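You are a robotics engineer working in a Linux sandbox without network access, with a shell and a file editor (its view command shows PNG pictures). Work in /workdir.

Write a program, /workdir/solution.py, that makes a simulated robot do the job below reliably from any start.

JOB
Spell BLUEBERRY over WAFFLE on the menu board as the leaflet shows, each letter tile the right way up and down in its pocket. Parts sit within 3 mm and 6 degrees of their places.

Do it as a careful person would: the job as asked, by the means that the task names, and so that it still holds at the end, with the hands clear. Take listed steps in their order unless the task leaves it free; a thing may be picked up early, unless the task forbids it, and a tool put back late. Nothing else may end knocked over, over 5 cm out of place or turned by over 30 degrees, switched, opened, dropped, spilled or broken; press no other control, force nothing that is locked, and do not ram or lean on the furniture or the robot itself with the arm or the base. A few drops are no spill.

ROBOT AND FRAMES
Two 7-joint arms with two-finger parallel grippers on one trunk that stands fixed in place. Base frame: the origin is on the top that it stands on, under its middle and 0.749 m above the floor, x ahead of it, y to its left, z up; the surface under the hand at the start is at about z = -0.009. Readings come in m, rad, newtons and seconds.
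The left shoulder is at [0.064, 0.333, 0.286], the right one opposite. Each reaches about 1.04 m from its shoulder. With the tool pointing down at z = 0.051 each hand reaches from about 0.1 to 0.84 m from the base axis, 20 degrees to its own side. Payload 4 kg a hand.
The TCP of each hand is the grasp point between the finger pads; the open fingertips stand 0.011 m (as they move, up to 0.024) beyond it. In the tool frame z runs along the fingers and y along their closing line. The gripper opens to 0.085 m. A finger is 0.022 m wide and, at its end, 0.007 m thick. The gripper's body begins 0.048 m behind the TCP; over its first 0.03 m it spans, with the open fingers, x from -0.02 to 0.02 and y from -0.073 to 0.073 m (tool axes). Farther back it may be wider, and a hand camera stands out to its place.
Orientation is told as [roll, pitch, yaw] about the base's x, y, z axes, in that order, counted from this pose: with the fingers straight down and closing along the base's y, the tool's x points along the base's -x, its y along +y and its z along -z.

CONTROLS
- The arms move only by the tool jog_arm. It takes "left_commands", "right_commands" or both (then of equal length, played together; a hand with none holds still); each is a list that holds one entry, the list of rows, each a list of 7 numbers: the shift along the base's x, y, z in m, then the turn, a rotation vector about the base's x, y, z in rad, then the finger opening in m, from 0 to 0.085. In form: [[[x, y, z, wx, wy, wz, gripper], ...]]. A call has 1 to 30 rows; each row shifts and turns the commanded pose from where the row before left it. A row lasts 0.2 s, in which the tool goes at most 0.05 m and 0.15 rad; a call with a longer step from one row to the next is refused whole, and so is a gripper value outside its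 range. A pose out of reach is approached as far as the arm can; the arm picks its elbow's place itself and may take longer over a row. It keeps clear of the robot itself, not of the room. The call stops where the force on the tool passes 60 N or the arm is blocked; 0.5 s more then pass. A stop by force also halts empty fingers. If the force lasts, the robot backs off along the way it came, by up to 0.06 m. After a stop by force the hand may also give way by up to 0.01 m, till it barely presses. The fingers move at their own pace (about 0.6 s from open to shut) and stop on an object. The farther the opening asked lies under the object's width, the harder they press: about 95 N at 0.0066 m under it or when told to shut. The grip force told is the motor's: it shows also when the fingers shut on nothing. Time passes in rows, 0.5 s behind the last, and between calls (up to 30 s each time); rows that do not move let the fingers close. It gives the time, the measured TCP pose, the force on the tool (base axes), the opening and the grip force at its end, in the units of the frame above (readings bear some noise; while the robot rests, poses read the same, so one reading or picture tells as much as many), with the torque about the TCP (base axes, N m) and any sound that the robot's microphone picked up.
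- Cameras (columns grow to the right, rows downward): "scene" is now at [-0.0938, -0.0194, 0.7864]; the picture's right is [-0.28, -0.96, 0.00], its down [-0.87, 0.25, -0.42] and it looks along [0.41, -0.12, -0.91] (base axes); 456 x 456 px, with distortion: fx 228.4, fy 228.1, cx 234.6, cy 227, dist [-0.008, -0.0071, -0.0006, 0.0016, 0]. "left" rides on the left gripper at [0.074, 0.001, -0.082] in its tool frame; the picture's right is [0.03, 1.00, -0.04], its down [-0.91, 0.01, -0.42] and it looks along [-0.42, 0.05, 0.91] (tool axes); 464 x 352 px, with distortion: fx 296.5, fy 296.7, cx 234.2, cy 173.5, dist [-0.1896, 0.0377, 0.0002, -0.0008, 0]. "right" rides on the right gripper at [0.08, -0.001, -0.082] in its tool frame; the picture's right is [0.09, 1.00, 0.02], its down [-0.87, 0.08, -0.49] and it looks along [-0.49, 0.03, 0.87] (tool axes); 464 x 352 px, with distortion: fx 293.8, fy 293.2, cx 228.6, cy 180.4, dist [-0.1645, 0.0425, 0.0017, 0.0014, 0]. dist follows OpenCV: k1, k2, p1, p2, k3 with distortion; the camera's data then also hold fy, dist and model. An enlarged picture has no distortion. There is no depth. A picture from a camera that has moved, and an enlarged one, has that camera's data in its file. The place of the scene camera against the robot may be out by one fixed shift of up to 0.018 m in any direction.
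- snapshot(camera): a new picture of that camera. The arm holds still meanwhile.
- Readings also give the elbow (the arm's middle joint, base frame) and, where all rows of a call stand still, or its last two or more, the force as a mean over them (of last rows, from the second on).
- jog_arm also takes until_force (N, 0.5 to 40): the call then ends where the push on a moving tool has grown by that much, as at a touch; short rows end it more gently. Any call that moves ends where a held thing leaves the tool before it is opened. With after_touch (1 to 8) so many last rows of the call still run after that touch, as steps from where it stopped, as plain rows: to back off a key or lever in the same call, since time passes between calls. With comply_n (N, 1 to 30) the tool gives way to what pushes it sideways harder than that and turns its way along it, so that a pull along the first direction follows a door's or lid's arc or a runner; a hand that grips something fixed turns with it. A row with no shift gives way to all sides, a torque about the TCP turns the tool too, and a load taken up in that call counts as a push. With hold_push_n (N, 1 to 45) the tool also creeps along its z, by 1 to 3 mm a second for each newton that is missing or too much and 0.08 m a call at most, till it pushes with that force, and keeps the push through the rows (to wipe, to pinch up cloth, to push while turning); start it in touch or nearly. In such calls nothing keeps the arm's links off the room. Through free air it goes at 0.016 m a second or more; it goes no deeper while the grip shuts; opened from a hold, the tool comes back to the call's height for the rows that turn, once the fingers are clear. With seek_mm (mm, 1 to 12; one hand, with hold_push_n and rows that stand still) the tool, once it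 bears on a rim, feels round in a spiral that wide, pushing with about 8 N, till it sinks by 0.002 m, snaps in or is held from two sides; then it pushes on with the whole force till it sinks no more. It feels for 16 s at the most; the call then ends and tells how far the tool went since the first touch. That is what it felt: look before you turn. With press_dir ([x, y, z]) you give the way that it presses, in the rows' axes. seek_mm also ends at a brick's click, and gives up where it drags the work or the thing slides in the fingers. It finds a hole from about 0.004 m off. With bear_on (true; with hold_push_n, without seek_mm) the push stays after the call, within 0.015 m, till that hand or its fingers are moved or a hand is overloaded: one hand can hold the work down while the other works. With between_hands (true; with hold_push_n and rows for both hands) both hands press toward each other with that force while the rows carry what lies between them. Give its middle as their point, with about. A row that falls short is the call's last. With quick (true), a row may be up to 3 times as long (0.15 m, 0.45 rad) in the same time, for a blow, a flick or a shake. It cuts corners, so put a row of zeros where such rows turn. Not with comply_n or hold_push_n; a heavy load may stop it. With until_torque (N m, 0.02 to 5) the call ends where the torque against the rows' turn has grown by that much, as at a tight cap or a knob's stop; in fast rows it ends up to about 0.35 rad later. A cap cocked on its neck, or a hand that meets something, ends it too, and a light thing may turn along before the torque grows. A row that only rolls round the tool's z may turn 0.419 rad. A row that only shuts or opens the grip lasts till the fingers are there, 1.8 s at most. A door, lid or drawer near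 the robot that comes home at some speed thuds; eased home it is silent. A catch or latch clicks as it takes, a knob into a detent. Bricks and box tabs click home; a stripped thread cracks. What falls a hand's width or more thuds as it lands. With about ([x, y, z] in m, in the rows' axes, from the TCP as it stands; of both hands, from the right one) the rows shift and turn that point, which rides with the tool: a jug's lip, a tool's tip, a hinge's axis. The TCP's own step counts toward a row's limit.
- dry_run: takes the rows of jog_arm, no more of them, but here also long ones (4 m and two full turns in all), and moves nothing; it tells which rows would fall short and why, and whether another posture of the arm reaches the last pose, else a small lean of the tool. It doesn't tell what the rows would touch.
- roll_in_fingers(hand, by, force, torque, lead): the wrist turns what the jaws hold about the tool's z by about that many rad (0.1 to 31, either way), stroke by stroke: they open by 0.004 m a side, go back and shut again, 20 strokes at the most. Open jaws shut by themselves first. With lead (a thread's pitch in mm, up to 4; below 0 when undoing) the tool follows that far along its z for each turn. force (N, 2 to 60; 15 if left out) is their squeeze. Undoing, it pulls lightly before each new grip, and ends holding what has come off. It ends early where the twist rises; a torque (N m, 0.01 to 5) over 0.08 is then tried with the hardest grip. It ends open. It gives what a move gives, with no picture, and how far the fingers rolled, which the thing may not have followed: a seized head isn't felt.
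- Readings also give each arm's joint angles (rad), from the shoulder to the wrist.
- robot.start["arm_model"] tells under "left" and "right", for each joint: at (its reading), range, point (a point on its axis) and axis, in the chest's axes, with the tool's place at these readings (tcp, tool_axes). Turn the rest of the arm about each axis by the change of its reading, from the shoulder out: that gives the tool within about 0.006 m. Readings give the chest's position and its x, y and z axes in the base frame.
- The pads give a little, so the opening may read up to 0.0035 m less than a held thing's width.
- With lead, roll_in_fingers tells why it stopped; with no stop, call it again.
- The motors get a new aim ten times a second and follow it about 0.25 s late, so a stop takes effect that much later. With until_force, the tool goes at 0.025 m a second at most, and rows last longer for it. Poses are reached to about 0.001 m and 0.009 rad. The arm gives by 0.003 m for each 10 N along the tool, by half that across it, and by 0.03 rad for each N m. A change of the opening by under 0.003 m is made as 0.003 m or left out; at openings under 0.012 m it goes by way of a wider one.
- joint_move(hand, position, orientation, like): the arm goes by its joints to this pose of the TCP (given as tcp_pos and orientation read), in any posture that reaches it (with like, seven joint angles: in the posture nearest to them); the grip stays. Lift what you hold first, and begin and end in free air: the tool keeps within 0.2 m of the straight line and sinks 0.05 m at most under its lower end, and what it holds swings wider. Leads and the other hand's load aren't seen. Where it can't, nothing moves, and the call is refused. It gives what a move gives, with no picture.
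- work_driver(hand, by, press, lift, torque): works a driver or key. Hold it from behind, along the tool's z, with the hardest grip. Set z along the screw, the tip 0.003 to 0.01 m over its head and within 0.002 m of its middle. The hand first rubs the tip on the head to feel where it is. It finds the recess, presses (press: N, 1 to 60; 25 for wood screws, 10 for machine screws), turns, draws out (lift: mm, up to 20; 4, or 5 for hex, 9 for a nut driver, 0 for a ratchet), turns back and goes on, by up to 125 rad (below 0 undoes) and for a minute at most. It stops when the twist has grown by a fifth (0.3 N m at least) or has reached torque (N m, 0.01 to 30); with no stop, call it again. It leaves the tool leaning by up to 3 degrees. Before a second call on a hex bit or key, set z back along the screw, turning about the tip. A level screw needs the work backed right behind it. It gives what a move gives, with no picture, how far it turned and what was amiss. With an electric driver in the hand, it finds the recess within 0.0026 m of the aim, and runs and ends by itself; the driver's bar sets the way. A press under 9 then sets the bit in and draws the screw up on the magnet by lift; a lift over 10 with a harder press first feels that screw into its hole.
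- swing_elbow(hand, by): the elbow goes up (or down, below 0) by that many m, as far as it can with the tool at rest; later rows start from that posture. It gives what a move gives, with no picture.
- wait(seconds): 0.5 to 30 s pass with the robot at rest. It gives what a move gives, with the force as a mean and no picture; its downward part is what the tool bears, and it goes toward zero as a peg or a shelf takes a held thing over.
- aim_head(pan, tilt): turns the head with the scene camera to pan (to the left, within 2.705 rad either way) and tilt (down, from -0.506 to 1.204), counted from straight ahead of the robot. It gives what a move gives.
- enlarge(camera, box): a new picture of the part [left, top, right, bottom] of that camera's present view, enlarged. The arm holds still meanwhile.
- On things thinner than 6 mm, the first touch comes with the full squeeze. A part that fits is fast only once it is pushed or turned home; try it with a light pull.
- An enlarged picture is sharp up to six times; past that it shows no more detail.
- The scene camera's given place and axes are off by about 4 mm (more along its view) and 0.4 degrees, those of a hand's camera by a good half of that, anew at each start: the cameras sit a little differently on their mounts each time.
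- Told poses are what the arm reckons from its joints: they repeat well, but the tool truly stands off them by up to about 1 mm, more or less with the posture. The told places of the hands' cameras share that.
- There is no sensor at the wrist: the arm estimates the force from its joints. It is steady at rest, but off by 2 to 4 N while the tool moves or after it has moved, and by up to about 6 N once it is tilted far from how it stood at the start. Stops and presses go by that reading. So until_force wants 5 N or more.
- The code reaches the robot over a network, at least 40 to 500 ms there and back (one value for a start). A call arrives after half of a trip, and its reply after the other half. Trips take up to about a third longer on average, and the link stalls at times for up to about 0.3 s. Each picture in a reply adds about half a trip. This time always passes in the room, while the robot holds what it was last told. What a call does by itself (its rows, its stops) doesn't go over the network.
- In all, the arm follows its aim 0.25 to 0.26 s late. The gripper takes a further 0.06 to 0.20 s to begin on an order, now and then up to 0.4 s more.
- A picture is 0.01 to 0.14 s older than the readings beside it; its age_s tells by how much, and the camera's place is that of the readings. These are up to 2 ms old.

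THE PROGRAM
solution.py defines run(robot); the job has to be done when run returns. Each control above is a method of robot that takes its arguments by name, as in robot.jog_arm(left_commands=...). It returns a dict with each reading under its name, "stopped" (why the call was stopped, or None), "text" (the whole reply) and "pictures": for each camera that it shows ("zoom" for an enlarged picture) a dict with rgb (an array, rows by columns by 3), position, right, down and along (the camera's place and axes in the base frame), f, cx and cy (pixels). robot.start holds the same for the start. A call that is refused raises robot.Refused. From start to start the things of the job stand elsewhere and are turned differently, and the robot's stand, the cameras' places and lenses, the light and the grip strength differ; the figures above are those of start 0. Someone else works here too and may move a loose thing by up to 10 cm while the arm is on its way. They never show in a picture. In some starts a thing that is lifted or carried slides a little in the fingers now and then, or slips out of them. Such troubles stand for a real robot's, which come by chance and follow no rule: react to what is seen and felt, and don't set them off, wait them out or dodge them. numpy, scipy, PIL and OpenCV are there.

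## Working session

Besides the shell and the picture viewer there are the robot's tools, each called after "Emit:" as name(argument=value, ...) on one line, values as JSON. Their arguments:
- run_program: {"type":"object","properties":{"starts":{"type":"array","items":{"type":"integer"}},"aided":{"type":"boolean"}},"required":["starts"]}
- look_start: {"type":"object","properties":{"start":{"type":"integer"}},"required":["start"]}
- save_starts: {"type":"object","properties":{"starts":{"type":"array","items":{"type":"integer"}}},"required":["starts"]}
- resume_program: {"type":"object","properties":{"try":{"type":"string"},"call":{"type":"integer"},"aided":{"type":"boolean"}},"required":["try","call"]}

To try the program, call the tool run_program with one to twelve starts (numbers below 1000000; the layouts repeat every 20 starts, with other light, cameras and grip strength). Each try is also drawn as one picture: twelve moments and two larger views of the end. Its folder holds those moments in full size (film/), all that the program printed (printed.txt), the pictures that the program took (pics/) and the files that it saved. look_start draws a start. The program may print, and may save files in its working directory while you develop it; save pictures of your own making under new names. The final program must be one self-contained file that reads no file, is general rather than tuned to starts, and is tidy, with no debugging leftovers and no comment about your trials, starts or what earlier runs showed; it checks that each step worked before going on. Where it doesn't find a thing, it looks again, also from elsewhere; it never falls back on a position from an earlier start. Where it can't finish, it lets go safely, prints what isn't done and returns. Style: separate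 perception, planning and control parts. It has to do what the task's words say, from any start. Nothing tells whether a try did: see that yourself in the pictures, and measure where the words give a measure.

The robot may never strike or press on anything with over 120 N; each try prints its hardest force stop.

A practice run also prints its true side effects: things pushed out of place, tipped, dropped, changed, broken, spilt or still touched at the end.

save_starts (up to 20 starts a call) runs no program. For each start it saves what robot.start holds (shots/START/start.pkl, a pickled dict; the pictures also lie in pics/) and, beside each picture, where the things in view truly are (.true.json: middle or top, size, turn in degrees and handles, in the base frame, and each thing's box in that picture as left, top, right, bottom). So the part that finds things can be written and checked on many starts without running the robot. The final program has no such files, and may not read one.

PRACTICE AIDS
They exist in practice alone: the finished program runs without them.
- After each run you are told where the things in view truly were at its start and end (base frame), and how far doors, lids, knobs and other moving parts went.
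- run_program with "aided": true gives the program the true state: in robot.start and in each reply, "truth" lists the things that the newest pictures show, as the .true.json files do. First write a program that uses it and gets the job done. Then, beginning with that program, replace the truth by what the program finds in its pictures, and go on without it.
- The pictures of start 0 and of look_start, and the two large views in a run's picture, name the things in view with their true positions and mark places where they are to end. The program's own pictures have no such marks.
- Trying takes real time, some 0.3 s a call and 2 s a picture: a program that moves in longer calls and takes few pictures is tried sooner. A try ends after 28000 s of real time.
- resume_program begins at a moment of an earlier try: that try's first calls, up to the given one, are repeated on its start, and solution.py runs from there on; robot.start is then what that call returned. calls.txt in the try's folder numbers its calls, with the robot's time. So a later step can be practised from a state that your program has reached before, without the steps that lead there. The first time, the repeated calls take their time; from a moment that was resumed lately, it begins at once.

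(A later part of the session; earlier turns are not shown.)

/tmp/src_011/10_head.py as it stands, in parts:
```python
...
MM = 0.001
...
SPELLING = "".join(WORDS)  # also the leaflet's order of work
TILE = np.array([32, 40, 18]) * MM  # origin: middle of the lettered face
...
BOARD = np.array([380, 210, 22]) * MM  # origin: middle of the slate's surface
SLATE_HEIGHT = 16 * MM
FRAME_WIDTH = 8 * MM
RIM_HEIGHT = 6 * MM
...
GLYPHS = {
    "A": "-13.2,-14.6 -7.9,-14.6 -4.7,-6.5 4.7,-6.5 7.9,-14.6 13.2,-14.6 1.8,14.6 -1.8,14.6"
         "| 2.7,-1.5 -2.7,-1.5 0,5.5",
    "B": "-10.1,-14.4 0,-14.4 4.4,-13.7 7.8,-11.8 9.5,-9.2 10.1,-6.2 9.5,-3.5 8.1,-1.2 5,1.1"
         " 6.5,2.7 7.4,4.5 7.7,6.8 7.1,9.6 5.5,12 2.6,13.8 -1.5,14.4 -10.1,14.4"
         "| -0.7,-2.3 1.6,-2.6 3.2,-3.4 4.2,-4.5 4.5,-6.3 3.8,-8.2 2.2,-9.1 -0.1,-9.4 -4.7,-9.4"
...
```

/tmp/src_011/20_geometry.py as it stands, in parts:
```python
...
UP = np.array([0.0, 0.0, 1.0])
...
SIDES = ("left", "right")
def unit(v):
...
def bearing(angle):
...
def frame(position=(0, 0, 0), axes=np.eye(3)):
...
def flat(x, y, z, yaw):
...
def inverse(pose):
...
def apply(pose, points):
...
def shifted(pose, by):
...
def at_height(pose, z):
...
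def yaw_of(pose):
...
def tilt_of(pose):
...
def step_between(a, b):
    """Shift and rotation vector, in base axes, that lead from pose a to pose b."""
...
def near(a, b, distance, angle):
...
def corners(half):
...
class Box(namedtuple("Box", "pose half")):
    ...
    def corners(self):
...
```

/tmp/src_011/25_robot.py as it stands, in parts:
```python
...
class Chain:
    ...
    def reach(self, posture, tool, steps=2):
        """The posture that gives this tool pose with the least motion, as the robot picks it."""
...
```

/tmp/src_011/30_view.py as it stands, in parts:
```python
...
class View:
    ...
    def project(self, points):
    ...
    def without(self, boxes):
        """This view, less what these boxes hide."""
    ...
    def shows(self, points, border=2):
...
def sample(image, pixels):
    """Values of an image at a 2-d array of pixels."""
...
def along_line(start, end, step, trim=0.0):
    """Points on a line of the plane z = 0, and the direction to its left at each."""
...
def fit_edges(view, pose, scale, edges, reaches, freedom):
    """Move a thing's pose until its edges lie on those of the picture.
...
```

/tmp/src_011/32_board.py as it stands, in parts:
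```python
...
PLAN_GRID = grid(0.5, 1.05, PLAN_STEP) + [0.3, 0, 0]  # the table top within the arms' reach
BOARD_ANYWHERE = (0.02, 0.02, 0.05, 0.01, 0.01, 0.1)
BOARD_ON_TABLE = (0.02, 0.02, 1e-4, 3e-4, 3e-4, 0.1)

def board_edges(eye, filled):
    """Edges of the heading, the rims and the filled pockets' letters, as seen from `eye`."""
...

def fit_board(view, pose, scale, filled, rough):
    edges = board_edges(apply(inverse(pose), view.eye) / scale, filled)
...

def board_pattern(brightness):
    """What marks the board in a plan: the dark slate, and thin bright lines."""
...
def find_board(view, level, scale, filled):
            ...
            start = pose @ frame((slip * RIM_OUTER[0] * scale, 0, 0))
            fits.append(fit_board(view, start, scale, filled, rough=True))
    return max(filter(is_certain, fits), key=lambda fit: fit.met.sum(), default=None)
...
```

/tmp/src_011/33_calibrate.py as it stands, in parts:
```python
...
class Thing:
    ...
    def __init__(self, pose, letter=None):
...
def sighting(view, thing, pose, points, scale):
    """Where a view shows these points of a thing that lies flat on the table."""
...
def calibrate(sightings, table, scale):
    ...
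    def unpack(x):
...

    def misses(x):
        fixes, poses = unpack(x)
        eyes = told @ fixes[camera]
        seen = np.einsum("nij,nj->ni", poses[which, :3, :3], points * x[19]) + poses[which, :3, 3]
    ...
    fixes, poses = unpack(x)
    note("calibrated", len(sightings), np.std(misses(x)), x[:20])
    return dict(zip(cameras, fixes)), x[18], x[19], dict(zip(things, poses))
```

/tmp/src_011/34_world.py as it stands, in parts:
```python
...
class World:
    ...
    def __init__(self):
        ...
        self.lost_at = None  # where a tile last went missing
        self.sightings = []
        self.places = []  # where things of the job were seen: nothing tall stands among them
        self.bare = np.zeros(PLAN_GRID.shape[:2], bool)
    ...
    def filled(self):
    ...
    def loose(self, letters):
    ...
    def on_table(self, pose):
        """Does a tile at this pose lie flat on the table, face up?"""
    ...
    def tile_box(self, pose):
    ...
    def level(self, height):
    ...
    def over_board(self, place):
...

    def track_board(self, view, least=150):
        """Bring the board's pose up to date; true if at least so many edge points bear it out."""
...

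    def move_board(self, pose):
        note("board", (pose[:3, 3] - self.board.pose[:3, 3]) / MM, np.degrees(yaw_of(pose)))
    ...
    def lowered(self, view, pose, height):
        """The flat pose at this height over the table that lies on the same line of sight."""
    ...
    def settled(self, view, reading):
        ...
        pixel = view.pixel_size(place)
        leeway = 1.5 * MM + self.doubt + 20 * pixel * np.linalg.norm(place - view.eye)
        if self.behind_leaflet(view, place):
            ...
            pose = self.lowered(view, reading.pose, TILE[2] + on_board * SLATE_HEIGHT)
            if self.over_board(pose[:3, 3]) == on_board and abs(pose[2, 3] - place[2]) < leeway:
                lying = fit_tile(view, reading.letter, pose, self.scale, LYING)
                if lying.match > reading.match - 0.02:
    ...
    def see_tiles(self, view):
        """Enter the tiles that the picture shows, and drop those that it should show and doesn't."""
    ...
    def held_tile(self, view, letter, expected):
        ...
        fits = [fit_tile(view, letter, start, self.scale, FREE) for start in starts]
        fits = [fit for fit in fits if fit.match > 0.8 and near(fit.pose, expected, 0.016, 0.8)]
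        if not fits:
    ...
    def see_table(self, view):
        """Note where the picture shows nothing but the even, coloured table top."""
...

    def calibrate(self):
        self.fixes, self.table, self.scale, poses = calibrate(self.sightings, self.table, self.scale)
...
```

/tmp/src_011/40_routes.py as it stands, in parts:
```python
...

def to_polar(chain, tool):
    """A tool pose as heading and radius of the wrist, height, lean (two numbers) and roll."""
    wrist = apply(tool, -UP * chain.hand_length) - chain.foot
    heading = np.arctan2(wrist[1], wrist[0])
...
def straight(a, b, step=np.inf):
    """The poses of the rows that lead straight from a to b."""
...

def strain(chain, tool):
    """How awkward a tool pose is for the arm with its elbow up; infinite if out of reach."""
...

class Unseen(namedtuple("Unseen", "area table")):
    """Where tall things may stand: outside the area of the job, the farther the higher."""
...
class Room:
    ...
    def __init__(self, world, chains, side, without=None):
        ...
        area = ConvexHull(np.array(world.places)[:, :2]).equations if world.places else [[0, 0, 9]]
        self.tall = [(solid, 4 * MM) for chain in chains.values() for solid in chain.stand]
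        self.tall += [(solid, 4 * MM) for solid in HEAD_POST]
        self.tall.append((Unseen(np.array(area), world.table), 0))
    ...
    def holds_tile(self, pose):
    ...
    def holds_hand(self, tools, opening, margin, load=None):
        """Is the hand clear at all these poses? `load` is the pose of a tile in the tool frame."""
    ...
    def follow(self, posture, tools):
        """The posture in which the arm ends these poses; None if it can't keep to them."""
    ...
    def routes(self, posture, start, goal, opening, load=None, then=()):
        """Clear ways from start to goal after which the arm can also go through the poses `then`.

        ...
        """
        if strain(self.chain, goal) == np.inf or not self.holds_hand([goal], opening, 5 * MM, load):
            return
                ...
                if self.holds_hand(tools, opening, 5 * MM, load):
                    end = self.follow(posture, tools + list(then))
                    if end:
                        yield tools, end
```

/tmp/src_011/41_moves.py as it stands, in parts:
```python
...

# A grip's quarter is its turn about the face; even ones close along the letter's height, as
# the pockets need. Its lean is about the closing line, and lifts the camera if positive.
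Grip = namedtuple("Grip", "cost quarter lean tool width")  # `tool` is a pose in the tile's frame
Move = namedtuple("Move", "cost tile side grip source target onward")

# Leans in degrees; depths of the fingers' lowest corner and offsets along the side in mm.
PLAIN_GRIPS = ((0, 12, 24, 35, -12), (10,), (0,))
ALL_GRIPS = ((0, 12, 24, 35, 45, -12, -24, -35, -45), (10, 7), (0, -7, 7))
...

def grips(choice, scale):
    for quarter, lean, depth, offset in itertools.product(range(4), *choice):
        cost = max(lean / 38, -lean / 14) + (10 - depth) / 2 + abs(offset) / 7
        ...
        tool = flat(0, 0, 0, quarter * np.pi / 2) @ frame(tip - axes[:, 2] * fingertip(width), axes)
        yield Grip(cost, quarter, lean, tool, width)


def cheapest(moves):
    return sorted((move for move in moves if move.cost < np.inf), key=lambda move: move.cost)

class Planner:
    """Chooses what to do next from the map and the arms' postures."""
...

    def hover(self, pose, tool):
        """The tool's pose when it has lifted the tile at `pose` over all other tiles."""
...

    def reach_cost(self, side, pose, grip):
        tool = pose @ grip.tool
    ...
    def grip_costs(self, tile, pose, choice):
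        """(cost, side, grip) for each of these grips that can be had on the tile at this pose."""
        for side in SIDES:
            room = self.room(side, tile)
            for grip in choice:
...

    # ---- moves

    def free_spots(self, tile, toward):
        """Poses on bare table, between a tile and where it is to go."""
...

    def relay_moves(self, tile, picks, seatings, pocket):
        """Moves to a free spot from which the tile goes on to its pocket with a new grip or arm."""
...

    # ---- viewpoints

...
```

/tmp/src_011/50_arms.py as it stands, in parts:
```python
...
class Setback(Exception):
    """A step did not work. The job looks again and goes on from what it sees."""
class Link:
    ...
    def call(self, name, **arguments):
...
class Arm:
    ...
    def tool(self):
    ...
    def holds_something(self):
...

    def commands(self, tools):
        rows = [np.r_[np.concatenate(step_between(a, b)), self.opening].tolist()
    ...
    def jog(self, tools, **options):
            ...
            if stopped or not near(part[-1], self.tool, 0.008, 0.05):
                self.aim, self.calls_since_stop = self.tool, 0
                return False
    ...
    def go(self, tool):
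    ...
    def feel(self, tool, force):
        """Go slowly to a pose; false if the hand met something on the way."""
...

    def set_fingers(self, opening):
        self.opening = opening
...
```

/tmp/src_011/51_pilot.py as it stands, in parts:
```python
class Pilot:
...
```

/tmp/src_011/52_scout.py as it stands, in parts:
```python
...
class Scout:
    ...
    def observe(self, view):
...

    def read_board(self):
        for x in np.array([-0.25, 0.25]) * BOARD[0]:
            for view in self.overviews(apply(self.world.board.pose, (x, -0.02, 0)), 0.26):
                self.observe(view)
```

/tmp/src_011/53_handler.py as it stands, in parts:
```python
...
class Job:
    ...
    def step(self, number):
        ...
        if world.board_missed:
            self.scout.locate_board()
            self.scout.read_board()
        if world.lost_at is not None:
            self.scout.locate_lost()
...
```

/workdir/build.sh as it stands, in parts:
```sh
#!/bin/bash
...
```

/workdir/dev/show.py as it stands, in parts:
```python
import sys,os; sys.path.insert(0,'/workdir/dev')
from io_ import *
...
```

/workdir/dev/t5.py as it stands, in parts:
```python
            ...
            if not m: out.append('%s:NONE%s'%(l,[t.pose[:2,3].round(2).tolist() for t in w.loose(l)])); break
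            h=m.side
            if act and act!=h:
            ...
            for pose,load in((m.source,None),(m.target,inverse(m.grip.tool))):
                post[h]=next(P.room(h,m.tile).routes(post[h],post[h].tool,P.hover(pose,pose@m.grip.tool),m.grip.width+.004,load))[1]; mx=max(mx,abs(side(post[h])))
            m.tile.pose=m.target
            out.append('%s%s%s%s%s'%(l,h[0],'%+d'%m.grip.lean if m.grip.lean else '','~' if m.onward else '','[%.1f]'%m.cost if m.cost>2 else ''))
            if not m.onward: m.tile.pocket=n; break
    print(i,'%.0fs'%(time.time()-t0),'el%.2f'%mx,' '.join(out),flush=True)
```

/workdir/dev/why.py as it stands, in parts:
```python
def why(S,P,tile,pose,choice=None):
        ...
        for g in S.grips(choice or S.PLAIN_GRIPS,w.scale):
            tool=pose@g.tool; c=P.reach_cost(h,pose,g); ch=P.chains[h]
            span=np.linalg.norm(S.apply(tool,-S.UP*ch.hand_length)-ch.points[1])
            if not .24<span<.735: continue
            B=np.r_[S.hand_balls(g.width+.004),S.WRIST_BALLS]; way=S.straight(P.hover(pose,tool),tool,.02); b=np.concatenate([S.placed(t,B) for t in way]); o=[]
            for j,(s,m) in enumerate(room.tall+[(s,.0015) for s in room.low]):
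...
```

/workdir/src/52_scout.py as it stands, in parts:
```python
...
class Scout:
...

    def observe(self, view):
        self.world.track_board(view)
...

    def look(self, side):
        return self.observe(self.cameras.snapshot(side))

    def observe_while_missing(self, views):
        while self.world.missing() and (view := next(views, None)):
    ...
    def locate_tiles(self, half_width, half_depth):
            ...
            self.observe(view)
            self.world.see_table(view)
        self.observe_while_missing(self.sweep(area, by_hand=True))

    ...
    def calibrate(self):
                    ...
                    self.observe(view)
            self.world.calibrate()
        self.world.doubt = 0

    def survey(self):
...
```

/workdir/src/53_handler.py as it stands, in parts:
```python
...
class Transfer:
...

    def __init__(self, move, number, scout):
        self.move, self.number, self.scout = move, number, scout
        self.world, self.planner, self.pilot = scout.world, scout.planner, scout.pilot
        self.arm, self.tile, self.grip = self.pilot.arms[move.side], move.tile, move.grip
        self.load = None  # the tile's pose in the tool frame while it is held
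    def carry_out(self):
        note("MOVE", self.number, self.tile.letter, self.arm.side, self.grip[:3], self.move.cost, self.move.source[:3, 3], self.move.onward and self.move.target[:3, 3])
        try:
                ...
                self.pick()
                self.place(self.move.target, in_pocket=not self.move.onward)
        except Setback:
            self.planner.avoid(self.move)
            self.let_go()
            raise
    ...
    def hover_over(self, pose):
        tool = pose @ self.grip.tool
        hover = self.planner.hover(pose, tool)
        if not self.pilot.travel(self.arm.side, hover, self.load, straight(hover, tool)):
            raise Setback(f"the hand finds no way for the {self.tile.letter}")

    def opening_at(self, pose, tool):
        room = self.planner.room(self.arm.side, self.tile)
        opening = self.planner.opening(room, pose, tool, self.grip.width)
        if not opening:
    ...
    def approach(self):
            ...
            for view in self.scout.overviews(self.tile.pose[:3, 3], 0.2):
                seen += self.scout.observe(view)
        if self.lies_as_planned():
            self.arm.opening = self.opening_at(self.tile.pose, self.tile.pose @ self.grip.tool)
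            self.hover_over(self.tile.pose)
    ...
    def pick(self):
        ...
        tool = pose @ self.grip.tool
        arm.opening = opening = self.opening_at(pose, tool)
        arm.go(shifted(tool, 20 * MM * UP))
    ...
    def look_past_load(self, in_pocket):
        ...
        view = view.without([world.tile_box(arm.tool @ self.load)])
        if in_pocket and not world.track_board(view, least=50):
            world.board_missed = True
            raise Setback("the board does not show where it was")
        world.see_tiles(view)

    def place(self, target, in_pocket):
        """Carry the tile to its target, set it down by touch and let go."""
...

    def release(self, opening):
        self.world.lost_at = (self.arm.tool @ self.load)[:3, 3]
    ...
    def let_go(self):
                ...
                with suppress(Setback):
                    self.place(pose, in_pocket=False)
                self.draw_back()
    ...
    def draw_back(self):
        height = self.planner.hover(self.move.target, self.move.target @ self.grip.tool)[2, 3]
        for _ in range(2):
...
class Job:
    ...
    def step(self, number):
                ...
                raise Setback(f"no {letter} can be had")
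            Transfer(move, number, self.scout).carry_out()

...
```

```bash
cd /workdir && cat > /tmp/e5.py <<'EOF'
import sys; sys.path.insert(0,'/workdir/dev')
from sub import *
# ---- board
cut('32_board.py','BOARD_ANYWHERE =','def board_edges','''
# How far a fit may move the board: the search widths of its passes in mm, and its freedom.
BOARD_FAR = ((8, 6, 4, 2.5, 1.5, 1), (0.02, 0.02, 0.05, 0.01, 0.01, 0.1))
BOARD_NEAR = ((4, 2.5, 1.5, 1), (0.02, 0.02, 1e-4, 3e-4, 3e-4, 0.1))
BOARD_SHIFTED = ((2.5, 1.5, 1), (1e-4, 1e-4, 1e-7, 1e-7, 1e-7, 1e-7))


''')
cut('32_board.py','def fit_board','def board_pattern','''def fit_board(view, pose, scale, filled, search):
    edges = board_edges(apply(inverse(pose), view.eye) / scale, filled)
    return fit_edges(view, pose, scale, edges, np.array(search[0]) * MM, search[1])


def shows_frame(view, pose, scale):
    """Is the frame brighter than the slate beside it, on all sides that are in view?"""
    ends = (BOARD[:2] - FRAME_WIDTH) / 2 * np.array([(-1, -1), (1, -1), (1, 1), (-1, 1)])
    shares = []
    for start, end in zip(ends, np.roll(ends, -1, 0)):
        points, inward = along_line(start, end, 4 * MM, 20 * MM)
        pairs = apply(pose, (np.array([points, points + 14 * MM * inward]) + RIM_HEIGHT * UP) * scale)
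        wood, slate = sample(view.rgb[..., 0], view.project(pairs))[:, view.shows(pairs).all(axis=0)]
        if len(wood) > 8:
            shares.append(np.mean(wood > 1.3 * slate))
    return min(shares, default=0) > 0.6


''')
sub('32_board.py','filled, rough=True)','filled, BOARD_FAR)')
cut('34_world.py','    def track_board','    def move_board','''    def board_fit(self, view, search):
        view = view.without(self.tile_box(tile.pose) for tile in self.loose(GLYPHS))
        fit = fit_board(view, self.board.pose, self.scale, self.filled(), search)
        note("board fit", fit.met.sum(), fit.met.mean())
        return fit if fit.met.mean() > 0.7 and tilt_of(fit.pose) < 0.05 else None

    def track_board(self, view):
        """Bring the board's pose up to date; true if the picture shows enough of it."""
        fit = self.board_fit(view, BOARD_FAR if self.doubt else BOARD_NEAR)
        if not fit or fit.met.sum() < 150 or (self.doubt and fit.met.mean() < 0.85):
            return False
        met = fit.points[fit.met]
        self.sightings.append(sighting(view, self.board, fit.pose, met[::25], self.scale))
        if view.camera in SIDES:
            middle = frame(met.mean(axis=0) * [1, 1, 0] * self.scale)
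            self.move_board(self.lowered(view, fit.pose @ middle, SLATE_HEIGHT) @ inverse(middle))
        return True

    def confirm_board(self, view):
        """Like track_board, for a picture from over a pocket, which may show few of the rims."""
        if self.track_board(view):
            return True
        self.board_missed = not shows_frame(view, self.board.pose, self.scale)
        if not self.board_missed and (fit := self.board_fit(view, BOARD_SHIFTED)):
            self.move_board(fit.pose)
        return not self.board_missed

''')
sub('53_handler.py','''not world.track_board(view, least=50):
            world.board_missed = True
''','''not world.confirm_board(view):
''')
# ---- world
sub('34_world.py','''            if self.over_board(pose[:3, 3]) == on_board and abs(pose[2, 3] - place[2]) < leeway:
''','''            off = abs(pose[2, 3] - place[2]) - (1.5 if on_board else 7) * MM
            if self.over_board(pose[:3, 3]) == on_board and off < leeway:
''')
sub('34_world.py','leeway = 1.5 * MM + self.doubt','leeway = self.doubt')
sub('34_world.py','fit.match > 0.8 and near(fit.pose','fit.match > 0.72 and near(fit.pose')
sub('34_world.py','''        self.sightings = []
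''','''        self.early_views, self.sightings = [], []  # what the calibration goes by
''')
cut('34_world.py','    def calibrate(self)',None,'''    def see(self, view):
        """Bring the map up to date with a picture, and give the tiles that it shows."""
        if self.doubt:
            self.early_views.append(view)
        if view.camera == "scene":
            self.see_table(view)
        self.track_board(view)
        return self.see_tiles(view)

    def calibrate(self):
        """Make all pictures so far agree, and draw the map anew from them."""
        for doubt in (5 * MM, 0):
            self.fixes, self.table, self.scale, poses = calibrate(self.sightings, self.table, self.scale)
            views, self.doubt = self.early_views, doubt
            self.tiles, self.places, self.early_views, self.sightings = [], [], [], []
            self.move_board(at_height(poses.get(self.board, self.board.pose), self.level(SLATE_HEIGHT)))
            for view in views:
                view.pose = view.told @ self.fixes[view.camera]
                self.see(view)


''')
cut('33_calibrate.py','    def misses(x):','    fixes, poses = unpack(x)\n    note','''    def misses(x, softness):
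        fixes, poses = unpack(x)
        eyes = told @ fixes[camera]
        seen = np.einsum("nij,nj->ni", poses[which, :3, :3], points * x[19]) + poses[which, :3, 3]
        local = np.einsum("ni,nij->nj", seen - eyes[:, :3, 3], eyes[:, :3, :3])
        miss = ((local[:, :2] / local[:, 2:] - ideal) / noise).ravel()
        return np.r_[miss / (1 + miss ** 2 / 4) ** softness, (x[:20] - expected) / leeway]

    x = np.concatenate([expected] + [(*thing.pose[:2, 3], yaw_of(thing.pose)) for thing in things])
    for softness in (0.25, 0.45):  # wild sightings count less and less
        x = least_squares(misses, x, args=(softness,), x_scale="jac", max_nfev=30).x
''')
sub('33_calibrate.py','np.std(misses(x))','np.std(misses(x, 0))')
cut('52_scout.py','    def observe(self','    def look(self','')
s=open('/workdir/src/52_scout.py').read().replace('self.observe(','self.world.see(').replace('            self.world.see_table(view)\n','').replace('''            self.world.calibrate()
        self.world.doubt = 0
''','''        self.world.calibrate()
''').replace('observe_while_missing','look_while_missing'); open('/workdir/src/52_scout.py','w').write(s)
sub('53_handler.py','self.scout.observe(view)','self.world.see(view)')
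# ---- strain, vectorised
cut('40_routes.py','def strain(','class Unseen','''def strain(chain, tools):
    """How awkward tool poses are for the arm with its elbow up; infinite if out of reach."""
    def dot(a, b):
        return np.sum(a * b, axis=-1)

    x, y, z, place = np.moveaxis(np.asarray(tools)[..., :3, :], -1, 0)
    line = place - z * chain.hand_length - chain.points[1]
    span = np.linalg.norm(line, axis=-1)
    upper, lower = np.linalg.norm(np.diff(chain.points[[1, 3, 5]], axis=0), axis=1)
    drop = np.arccos(np.clip((lower ** 2 + span ** 2 - upper ** 2) / (2 * lower * span), -1, 1))
    sideways = unit(np.cross(UP, line))
    forearm = unit(line * np.cos(drop)[..., None] + np.cross(sideways, line) * np.sin(drop)[..., None])
    hinge = unit(np.cross(forearm, z))
    bend = np.arccos(np.clip(dot(forearm, z), -1, 1))
    twist = np.abs(np.arctan2(dot(hinge, x), -dot(hinge, y)))
    excess = np.array([(0.32 - span) / 0.04, (span - 0.66) / 0.04, (0.4 - bend) / 0.2,
                       (twist - 2.6) / 0.25, (0.2 - dot(hinge, sideways)) / 0.5])
    in_reach = (0.265 < span) & (span < 0.715) & (bend < 1.95)
    return np.where(in_reach, np.sum(np.maximum(excess, 0) ** 2, axis=0), np.inf)


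''')
sub('40_routes.py','''        self.tall = [(solid, 4 * MM) for chain in chains.values() for solid in chain.stand]
''','''        self.tall = [(solid, 4 * MM if chain is self.chain else 20 * MM)
                     for chain in chains.values() for solid in chain.stand]
''')
# ---- planner
cut('41_moves.py',"# A grip's quarter",'# Leans in','''# A grip's quarter is its turn about the face; even ones close along the letter's height, as
# the pockets need. Its lean is about the closing line, and lifts the camera if positive.
Grip = namedtuple("Grip", "side quarter lean cost width tool")  # `tool` is in the tile's frame
Move = namedtuple("Move", "cost tile grip source target pocket")  # no pocket: onto the table

''')
sub('41_moves.py','        yield Grip(cost, quarter, lean, tool, width)','        for side in SIDES:\n            yield Grip(side, quarter, lean, cost, width, tool)')
cut('41_moves.py','def cheapest','class Planner','')
cut('41_moves.py','    def reach_cost(self','    # ---- moves','''    def reach_costs(self, poses, choice):
        """For each pose of a tile and each grip: how awkward it is for the arm."""
        poses = np.array([poses, [shifted(pose, 0.04 * UP) for pose in poses]])
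        return np.transpose([grip.cost + strain(self.chains[grip.side], poses @ grip.tool).max(axis=0)
                             for grip in choice])

    def grip_costs(self, tile, pose, choice):
        """For each grip: how awkward it is on the tile at this pose, among all other things."""
        rooms = {side: self.room(side, tile) for side in SIDES}
        costs = self.reach_costs([pose], choice)[0]
        for k in np.nonzero(costs < np.inf)[0]:
            grip = choice[k]
            opening = self.opening(rooms[grip.side], pose, grip)
            costs[k] += 2 - (opening - grip.width) / (5 * MM) if opening else np.inf
            costs[k] += sum(self.setbacks[grip[:length]] for length in (1, 2, 3))
        return costs

    def avoid(self, grip):
        """Make grips like one that went wrong less attractive."""
        for length in (1, 2, 3):
            self.setbacks[grip[:length]] = 2 * self.setbacks[grip[:length]] + 0.15 * length

''')
cut('41_moves.py','    def hover(self','    def reach_costs','''    def hover(self, pose, grip):
        """The tool's pose when it has lifted the tile at `pose` over all other tiles."""
        bottom = self.world.tile_box(pose).corners()[:, 2].min()
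        carried = self.world.level(SLATE_HEIGHT + TILE[2]) + 12 * MM
        return shifted(pose @ grip.tool, UP * max(carried - bottom, 0.03))

    def descent(self, pose, grip):
        return straight(self.hover(pose, grip), pose @ grip.tool, 0.02)

    def opening(self, room, pose, grip):
        """The widest opening with which the hand gets down to a tile at `pose`, or None."""
        way, widest = self.descent(pose, grip), None
        for opening in grip.width + 2 * np.array([2, 3.5, 5]) * MM:
            if not room.holds_hand(way, opening, 1.5 * MM):
                break
            widest = opening
        return widest

''')
cut('41_moves.py','    def relay_moves','    # ---- viewpoints','''    def first_blocked(self, tile, legs, postures):
        """Which leg, as (tile pose, grip) for taking and leaving by turns, can't be gone? Or None."""
        postures = dict(postures)
        for k, (pose, grip) in enumerate(legs):
            room, posture = self.room(grip.side, tile), postures[grip.side]
            opening, load = self.opening(room, pose, grip), inverse(grip.tool) if k % 2 else None
            routes = room.routes(posture, posture.tool, self.hover(pose, grip), opening, load,
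                                 then=self.descent(pose, grip))
            route = opening and next(routes, None)
            if not route:
                return k
            postures[grip.side] = route.posture
        return None

    def best_move(self, tile, number, choice, postures, limit):
        """The cheapest move under a cost limit that works, or None.

        It takes the tile into the pocket, or to a free spot from which it goes on to the pocket
        with another grip or arm.
        """
        pocket = self.world.pocket(number)
        poses = [tile.pose, pocket] + self.free_spots(tile, pocket[:3, 3])
        places = np.array(poses)[:, :3, 3]
        costs = self.reach_costs(poses, choice)
        costs[:2] = [self.grip_costs(tile, pose, choice) for pose in poses[:2]]
        costs[1, [grip.quarter % 2 == 1 or grip.lean < 0 for grip in choice]] = np.inf
        extra = 1.5 + np.linalg.norm(places[:, None] - places[:2], axis=2).sum(axis=1)
        extra[:2] = np.inf
        for _ in range(40):
            there, onward = costs[0] + costs, costs + costs[1]
            totals = there.min(axis=1) + onward.min(axis=1) + extra
            if tile.letter == SPELLING[number]:
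                totals[1] = there[1].min()
            stop = totals.argmin()
            if totals[stop] >= limit:
                break
            first, second = there[stop].argmin(), onward[stop].argmin()
            legs = [(0, first), (stop, first), (stop, second), (1, second)][:2 if stop == 1 else 4]
            blocked = self.first_blocked(tile, [(poses[i], choice[k]) for i, k in legs], postures)
            if blocked is None:
                return Move(totals[stop], tile, choice[first], tile.pose, poses[stop],
                            number if stop == 1 else None)
            stop, failed = legs[blocked]
            costs[stop, [grip[:3] == choice[failed][:3] for grip in choice]] = np.inf
            costs[:, failed] += 0.1
        return None

    def next_move(self, number, postures):
        """The move that this pocket needs next, or None.

        Tiles that have fallen come first, then those with its letter, then what hems those in.
        """
        world = self.world
        fallen = [tile for tile in world.loose(SPELLING) if not world.on_table(tile.pose)]
        wanted = world.loose(SPELLING[number])
        neighbours = [tile for tile in world.loose(SPELLING) if tile not in wanted
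                      and any(near(tile.pose, other.pose, 0.07, np.inf) for other in wanted)]
        for tiles in (fallen, wanted, neighbours):
            best = None
            for kinds in (PLAIN_GRIPS, ALL_GRIPS):
                choice = list(grips(kinds, world.scale))
                for tile in tiles:
                    limit = best.cost if best else np.inf
                    best = self.best_move(tile, number, choice, postures, limit) or best
                if best and (best.cost < 6 or kinds is ALL_GRIPS):
                    return best
        return None

    def resting_places(self, move, near_to):
        """Poses at which a tile that is held can be set down instead."""
        room = self.room(move.grip.side)
        poses = [move.source] if self.world.on_table(move.source) else []
        for pose in poses + self.free_spots(move.tile, near_to):
            if (strain(room.chain, pose @ move.grip.tool) < np.inf and room.holds_tile(pose)
                    and self.opening(room, pose, move.grip)):
                yield pose

''')
sub('41_moves.py','def grips(choice, scale):','def grips(kinds, scale):')
sub('41_moves.py','range(4), *choice)','range(4), *kinds)')
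cut('40_routes.py','        """Clear ways from','        if strain(self','''        """Clear ways from start to goal after which the arm can also go through the poses `then`."""
''')
sub('40_routes.py','''                    end = self.follow(posture, tools + list(then))
                    if end:
                        yield tools, end
''','''                    end = self.follow(posture, tools)
                    if end and self.follow(end, then):
                        yield Route(tools, end)
''')
sub('40_routes.py','''

def to_polar''','''
Route = namedtuple("Route", "tools posture")  # the poses of its rows, and the posture at its end


def to_polar''')
# ---- transfer
s=open('/workdir/src/53_handler.py').read()
for a,b in [('def __init__(self, move, number, scout):\n        self.move, self.number, self.scout = move, number, scout','def __init__(self, move, scout):\n        self.move, self.scout = move, scout'),
 ('arms[move.side]','arms[move.grip.side]'),
 ('note("MOVE", self.number, self.tile.letter, self.arm.side, self.grip[:3], self.move.cost, self.move.source[:3, 3], self.move.onward and self.move.target[:3, 3])','note("MOVE", self.move.pocket, self.tile.letter, *self.grip[:4], self.move.cost, self.move.source[:3, 3], self.move.target[:3, 3])'),
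 ('self.place(self.move.target, in_pocket=not self.move.onward)','self.place(self.move.target, self.move.pocket)'),
 ('            self.planner.avoid(self.move)\n','            if self.load is None or self.arm.holds_something():  # a slip is not the grip\'s fault\n                self.planner.avoid(self.grip)\n'),
 ('''        tool = pose @ self.grip.tool
        hover = self.planner.hover(pose, tool)
        if not self.pilot.travel(self.arm.side, hover, self.load, straight(hover, tool)):''','''        hover, descent = self.planner.hover(pose, self.grip), self.planner.descent(pose, self.grip)
        if not self.pilot.travel(self.arm.side, hover, self.load, descent):'''),
 ('''    def opening_at(self, pose, tool):
        room = self.planner.room(self.arm.side, self.tile)
        opening = self.planner.opening(room, pose, tool, self.grip.width)''','''    def opening_at(self, pose):
        opening = self.planner.opening(self.planner.room(self.arm.side, self.tile), pose, self.grip)'''),
 ('self.opening_at(self.tile.pose, self.tile.pose @ self.grip.tool)','self.opening_at(self.tile.pose)'),
 ('self.opening_at(pose, tool)','self.opening_at(pose)'),('self.planner.hover(pose, tool)','self.planner.hover(pose, self.grip)'),
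 ('self.place(pose, in_pocket=False)','self.place(pose)'),('self.move.target @ self.grip.tool)[2, 3]','self.grip)[2, 3]'),
 ('Transfer(move, number, self.scout).carry_out()','Transfer(move, self.scout).carry_out()\n        if number in world.filled():\n            self.planner.setbacks.clear()')]:
    assert a in s,a; s=s.replace(a,b)
open('/workdir/src/53_handler.py','w').write(s)
cut('53_handler.py','    def place(self','    def release','''    def place(self, target, pocket=None):
        """Carry the tile to a pose on the table or to a pocket, set it down by touch and let go."""
        in_pocket = pocket is not None
        self.hover_over(target)
        for _ in range(3):
            self.look_past_load(in_pocket)
            target = self.world.pocket(pocket) if in_pocket else target
            if not self.planner.room(self.arm.side).holds_tile(target):
                raise Setback(f"the place of the {self.tile.letter} is not free")
            opening = self.opening_at(target)
            if self.lower(target @ inverse(self.load), in_pocket):
                self.release(opening)
            self.draw_back()
            if self.load is None:
                return
        raise Setback(f"the {self.tile.letter} does not go down")

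    def lower(self, tool, in_pocket):
        """Bring the tile down till it bears; false if it stays up on something."""
        arm = self.arm
        arm.go(shifted(tool, 11 * MM * UP))
        arm.feel(shifted(tool, -2.5 * MM * UP), 18 if in_pocket else 8)
        note("seat", np.concatenate(step_between(tool, arm.tool)) * 1e3)
        if in_pocket and arm.holds_something() and arm.tool[2, 3] - tool[2, 3] > 2 * MM:
            arm.seek_hole()
            note("sought", np.concatenate(step_between(tool, arm.tool)) * 1e3)
        return arm.tool[2, 3] - tool[2, 3] < (3.5 if in_pocket else 9) * MM or not arm.holds_something()

''')
sub('50_arms.py','''    def set_fingers(self''','''    def seek_hole(self):
        """Bear down lightly and feel round till what is held sinks in."""
        self.link.call("jog_arm", **self.commands([self.aim] * 3), hold_push_n=12, seek_mm=3,
                       press_dir=[0, 0, -1])
        self.start_afresh()

    def set_fingers(self''')
s=open('/workdir/src/50_arms.py').read().replace('self.aim, self.calls_since_stop = self.tool, 0','self.start_afresh()').replace('''    def commands(self''','''    def start_afresh(self):
        self.aim, self.calls_since_stop = self.tool, 0

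    def commands(self'''); open('/workdir/src/50_arms.py','w').write(s)
s=open('/workdir/dev/t5.py').read().replace('h=m.side','h=m.grip.side').replace('P.hover(pose,pose@m.grip.tool)','P.hover(pose,m.grip)').replace("'~' if m.onward","'~' if m.pocket is None").replace('if not m.onward','if m.pocket is not None'); open('/workdir/dev/t5.py','w').write(s)
s=open('/workdir/dev/why.py').read().replace('c=P.reach_cost(h,pose,g);','c=S.strain(P.chains[h],tool);').replace('if not .24','if g.side!=h or not .24').replace('S.straight(P.hover(pose,tool),tool,.02)','P.descent(pose,g)'); open('/workdir/dev/why.py','w').write(s)
EOF
python3 /tmp/e5.py; ./build.sh; cd dev; (python3 t5.py 2 3 5 6 > /tmp/a.txt 2>&1 & python3 t5.py 14 15 18 19 > /tmp/b.txt 2>&1; wait; cut -c1-330 /tmp/a.txt /tmp/b.txt)
```

```text
1948 solution.py
2 17s el0.23 Bl Ll Ul El+12 Br~[3.2] Bl+12 El+12 Rr+24 NOPARK Rl~[7.0] Rl+35[5.0] Yr~[3.8] Yr+12 Wl Al-12~[5.8] Al+12[2.2] Fl~[5.2] Fl+12[2.7] Fl+45[10.2] Ll+24[6.9] El~[8.2] El+35[6.3]
3 9s el0.21 Br Lr+12 Ul+45[5.2] Er Br El~ El Rl Rr+12 Yr Wr Ar-12~[3.5] Ar Fr F:NONE[[0.57, 0.13]] Ll[2.9] Er+35~[4.0] El
5 14s el0.25 Br Lr Ur+12 Er Br-12~[4.7] Br El+35~[5.6] El Rr+12 Rr+45~[8.6] Rl Yl+12[2.0] Wr+24~[3.0] Wr Ar Fr+12 Fr+24[2.7] Lr+12~[3.3] Ll E:NONE[[0.51, 0.12]]
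6 9s el0.19 Bl Ll Ur El Bl+35[2.5] El+12 Rl Rl+24~[5.0] Rl Yr+24[3.1] Wl-24~[5.5] Wr Al+12 Fr Fl (L) (E)
14 9s el0.26 Bl Ll+12 Ul+12 Er+24 Bl El+12 Rr Rl Yl Wr+24 Al-24~[7.2] Ar+12 Fr+12 Fr Ll+12~[3.6] Lr Er+35~[3.8] Er
15 15s el0.28 Br+24 Ll+12[2.5] Ul+24[2.3] Er Bl+12 El+12 Rr (R) Yl Wl-24~[6.2] Wr+12 Al-24~[5.5] Ar Fr (F) Ll~ Lr El-35~[7.5] Er
18 12s el0.14 Br Lr Ur Er Br El Rl Rr-24~[5.6] Rl Yr-12~[5.4] Yl+24 Wl (A) Fr+12 Fr+12~[3.8] Fl Ll~ Ll Er-24~[7.2] El
19 9s el0.23 Bl Ll Ur~ Ul El Bl Er+12[2.2] Rr~[2.0] Rl Rl+35~[5.6] Rl Yr~[2.5] Yl Wr Ar~ Al Fr~[2.0] Fl (F) (L) Er+12~[4.8] El+24[2.1]
```

```bash
cd /workdir && cat > /tmp/t.py <<'EOF'
import sys,time,itertools,copy; sys.path.insert(0,'/workdir/dev')
from io_ import *
S=lib(); rng=np.random.default_rng(0)
for name in ['011_start15','011_start5','011_start3','011_start2']:
    C,V,W=load(S,name); o=[]; fp=0; N=0
    for n,v in V.items():
        w=W[n]
        if v.camera=='scene' or v.r[v.camera+'_finger_force']<10: continue
        T=S.frame(v.r[v.camera+'_tcp_pos'])
        if not w.over_board(T[:3,3]): continue
        k=int(np.argmin([np.linalg.norm((w.pocket(k)-T)[:2,3]) for k in range(15) ]))
        v2=v.without([w.tile_box(S.shifted(w.pocket(min(set(range(15))-set(w.filled())-({0} if name[-2:]=='15' and n>300 else set()))),.03*S.UP))])
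        p0=w.board.pose.copy(); fr=S.shows_frame(v2,p0,w.scale); tr=w.track_board(v2); w.move_board(p0); ok=w.confirm_board(v2); d=(w.pocket(k)[:2,3]); w.move_board(p0); d=(d-w.pocket(k)[:2,3])*1e3
        o.append('%d%s%s%s(%.1f,%.1f)'%(n,'' if fr else 'NOFRAME','' if tr else 'f','' if ok else 'BAD',*d))
        for _ in range(4):
            a=rng.uniform(0,6.3); w.move_board(p0@S.flat(*(rng.uniform(.015,.1)*S.bearing(a)),rng.normal()*.1)); fp+=w.confirm_board(v2); N+=1
    print(name,' '.join(o),'false pos',fp,N)
EOF
python3 /tmp/t.py
```

```text
011_start15 120f(-0.4,0.5) 152f(-0.7,0.3) 183f(-0.7,0.6) 214f(-0.7,-0.0) 246f(-0.5,-0.0) 278f(-0.5,0.1) 330(-0.3,0.7) 350(-0.5,-1.8) 372(1.2,1.7) 429(0.9,-0.3) 445(0.1,0.1) 463(0.0,0.3) 481(-0.0,0.4) 496f(0.0,-0.2) 531(1.3,1.0) 569(0.2,0.5) 573(0.1,0.0) 597(0.3,0.1) 601(-0.1,0.0) 616(-0.6,-1.3) 635f(-0.1,-0.1) 672(1.0,1.2) false pos 4 88
011_start5 100f(0.0,0.0) 115(-0.1,-0.4) 130(-0.6,-1.1) 146(0.1,0.0) 180(0.3,-1.2) 200(-0.5,0.1) 217(0.1,1.2) 235(-1.0,-1.3) 253f(0.5,-0.2) 284f(-0.1,-0.3) 356f(0.0,0.0) 391f(0.0,0.0) 425f(0.0,0.0) 459(-0.3,0.2) 489(1.0,0.9) 504(-1.0,-1.1) 520(-0.2,0.3) 536(0.1,0.5) 571(0.4,-0.7) 604(-0.0,-0.0) false pos 8 80
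011_start3 121f(0.4,1.2) 125f(0.2,-0.0) 164(0.3,-0.2) 230NOFRAME(0.2,-0.1) 249(0.6,-1.0) 268(-0.3,0.7) 283(0.1,0.1) 302(0.5,-1.7) 320(-0.4,0.7) 336(0.6,0.1) 363(-0.5,1.1) 378(-0.1,-0.4) 393(-0.4,-0.3) 412(0.7,-1.0) 427(0.2,0.8) 466f(-0.2,-1.1) false pos 6 64
011_start2 108(-0.7,-0.6) 124(0.7,1.4) 139(-0.1,-0.1) 154(-1.1,-1.3) 190(-0.5,0.9) 208(0.4,-0.6) 226(0.2,-0.1) 260f(-0.8,0.3) 280(0.9,-0.6) 300(0.4,2.2) 330(-0.7,-1.4) 361(-0.8,0.3) 399(-0.0,-0.2) 416(1.4,-0.2) 433(-1.4,0.2) false pos 2 60
```

```bash
cd /workdir && cat > /tmp/e6.py <<'EOF'
import sys; sys.path.insert(0,'/workdir/dev')
from sub import *
cut('52_scout.py','    def read_board',None,'''    def read_board(self):
        """Look closely at both halves of the board; false if it isn't where the map has it."""
        tracked = []
        for x in np.array([-0.25, 0.25]) * BOARD[0]:
            for view in self.overviews(apply(self.world.board.pose, (x, -0.02, 0)), 0.26):
                tracked.append(self.world.track_board(view))
                self.world.see_tiles(view)
        return all(tracked)

    def check_board(self):
        if not self.read_board():
            self.locate_board()
            self.read_board()


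''')
sub('53_handler.py','''            self.scout.locate_board()
            self.scout.read_board()
''','''            self.scout.check_board()
''')
sub('53_handler.py','self.scout.read_board()','self.scout.check_board()')
EOF
python3 /tmp/e6.py; ./build.sh
cat > dev/rep.sh <<'EOF'
#!/bin/bash
# short report of runs matching a prefix
for d in /workdir/runs/$1*; do f=$d/log.txt; echo "== $(basename $d) $(grep -h '^. cpu' $f) moves $(grep -c MOVE $f) short $(grep -c 'fall short' $f) cal $(grep calibrated $f | awk '{printf "%s/%s ",$3,$4}') minheld $(grep 'held match' $f | awk '{print $4}' | sort -n | head -1)"
awk '/^  #/{c=$1} /sought/{print "  ",c,p,$0} {if($2=="seat")p=$3" "$4" "$5} /left the tool|REFUSED|Traceback/{print "  ",c,"SLIP/REF",substr($0,length($0)-100)} /PRINT/{if($3!="Done:")print "  ",c,$0} /MOVE/{m=1} /gone [A-Z]/{if(m)print "  ",c,$0}' $f | cut -c1-170; done
EOF
chmod +x dev/rep.sh
```

```text
1956 solution.py
```

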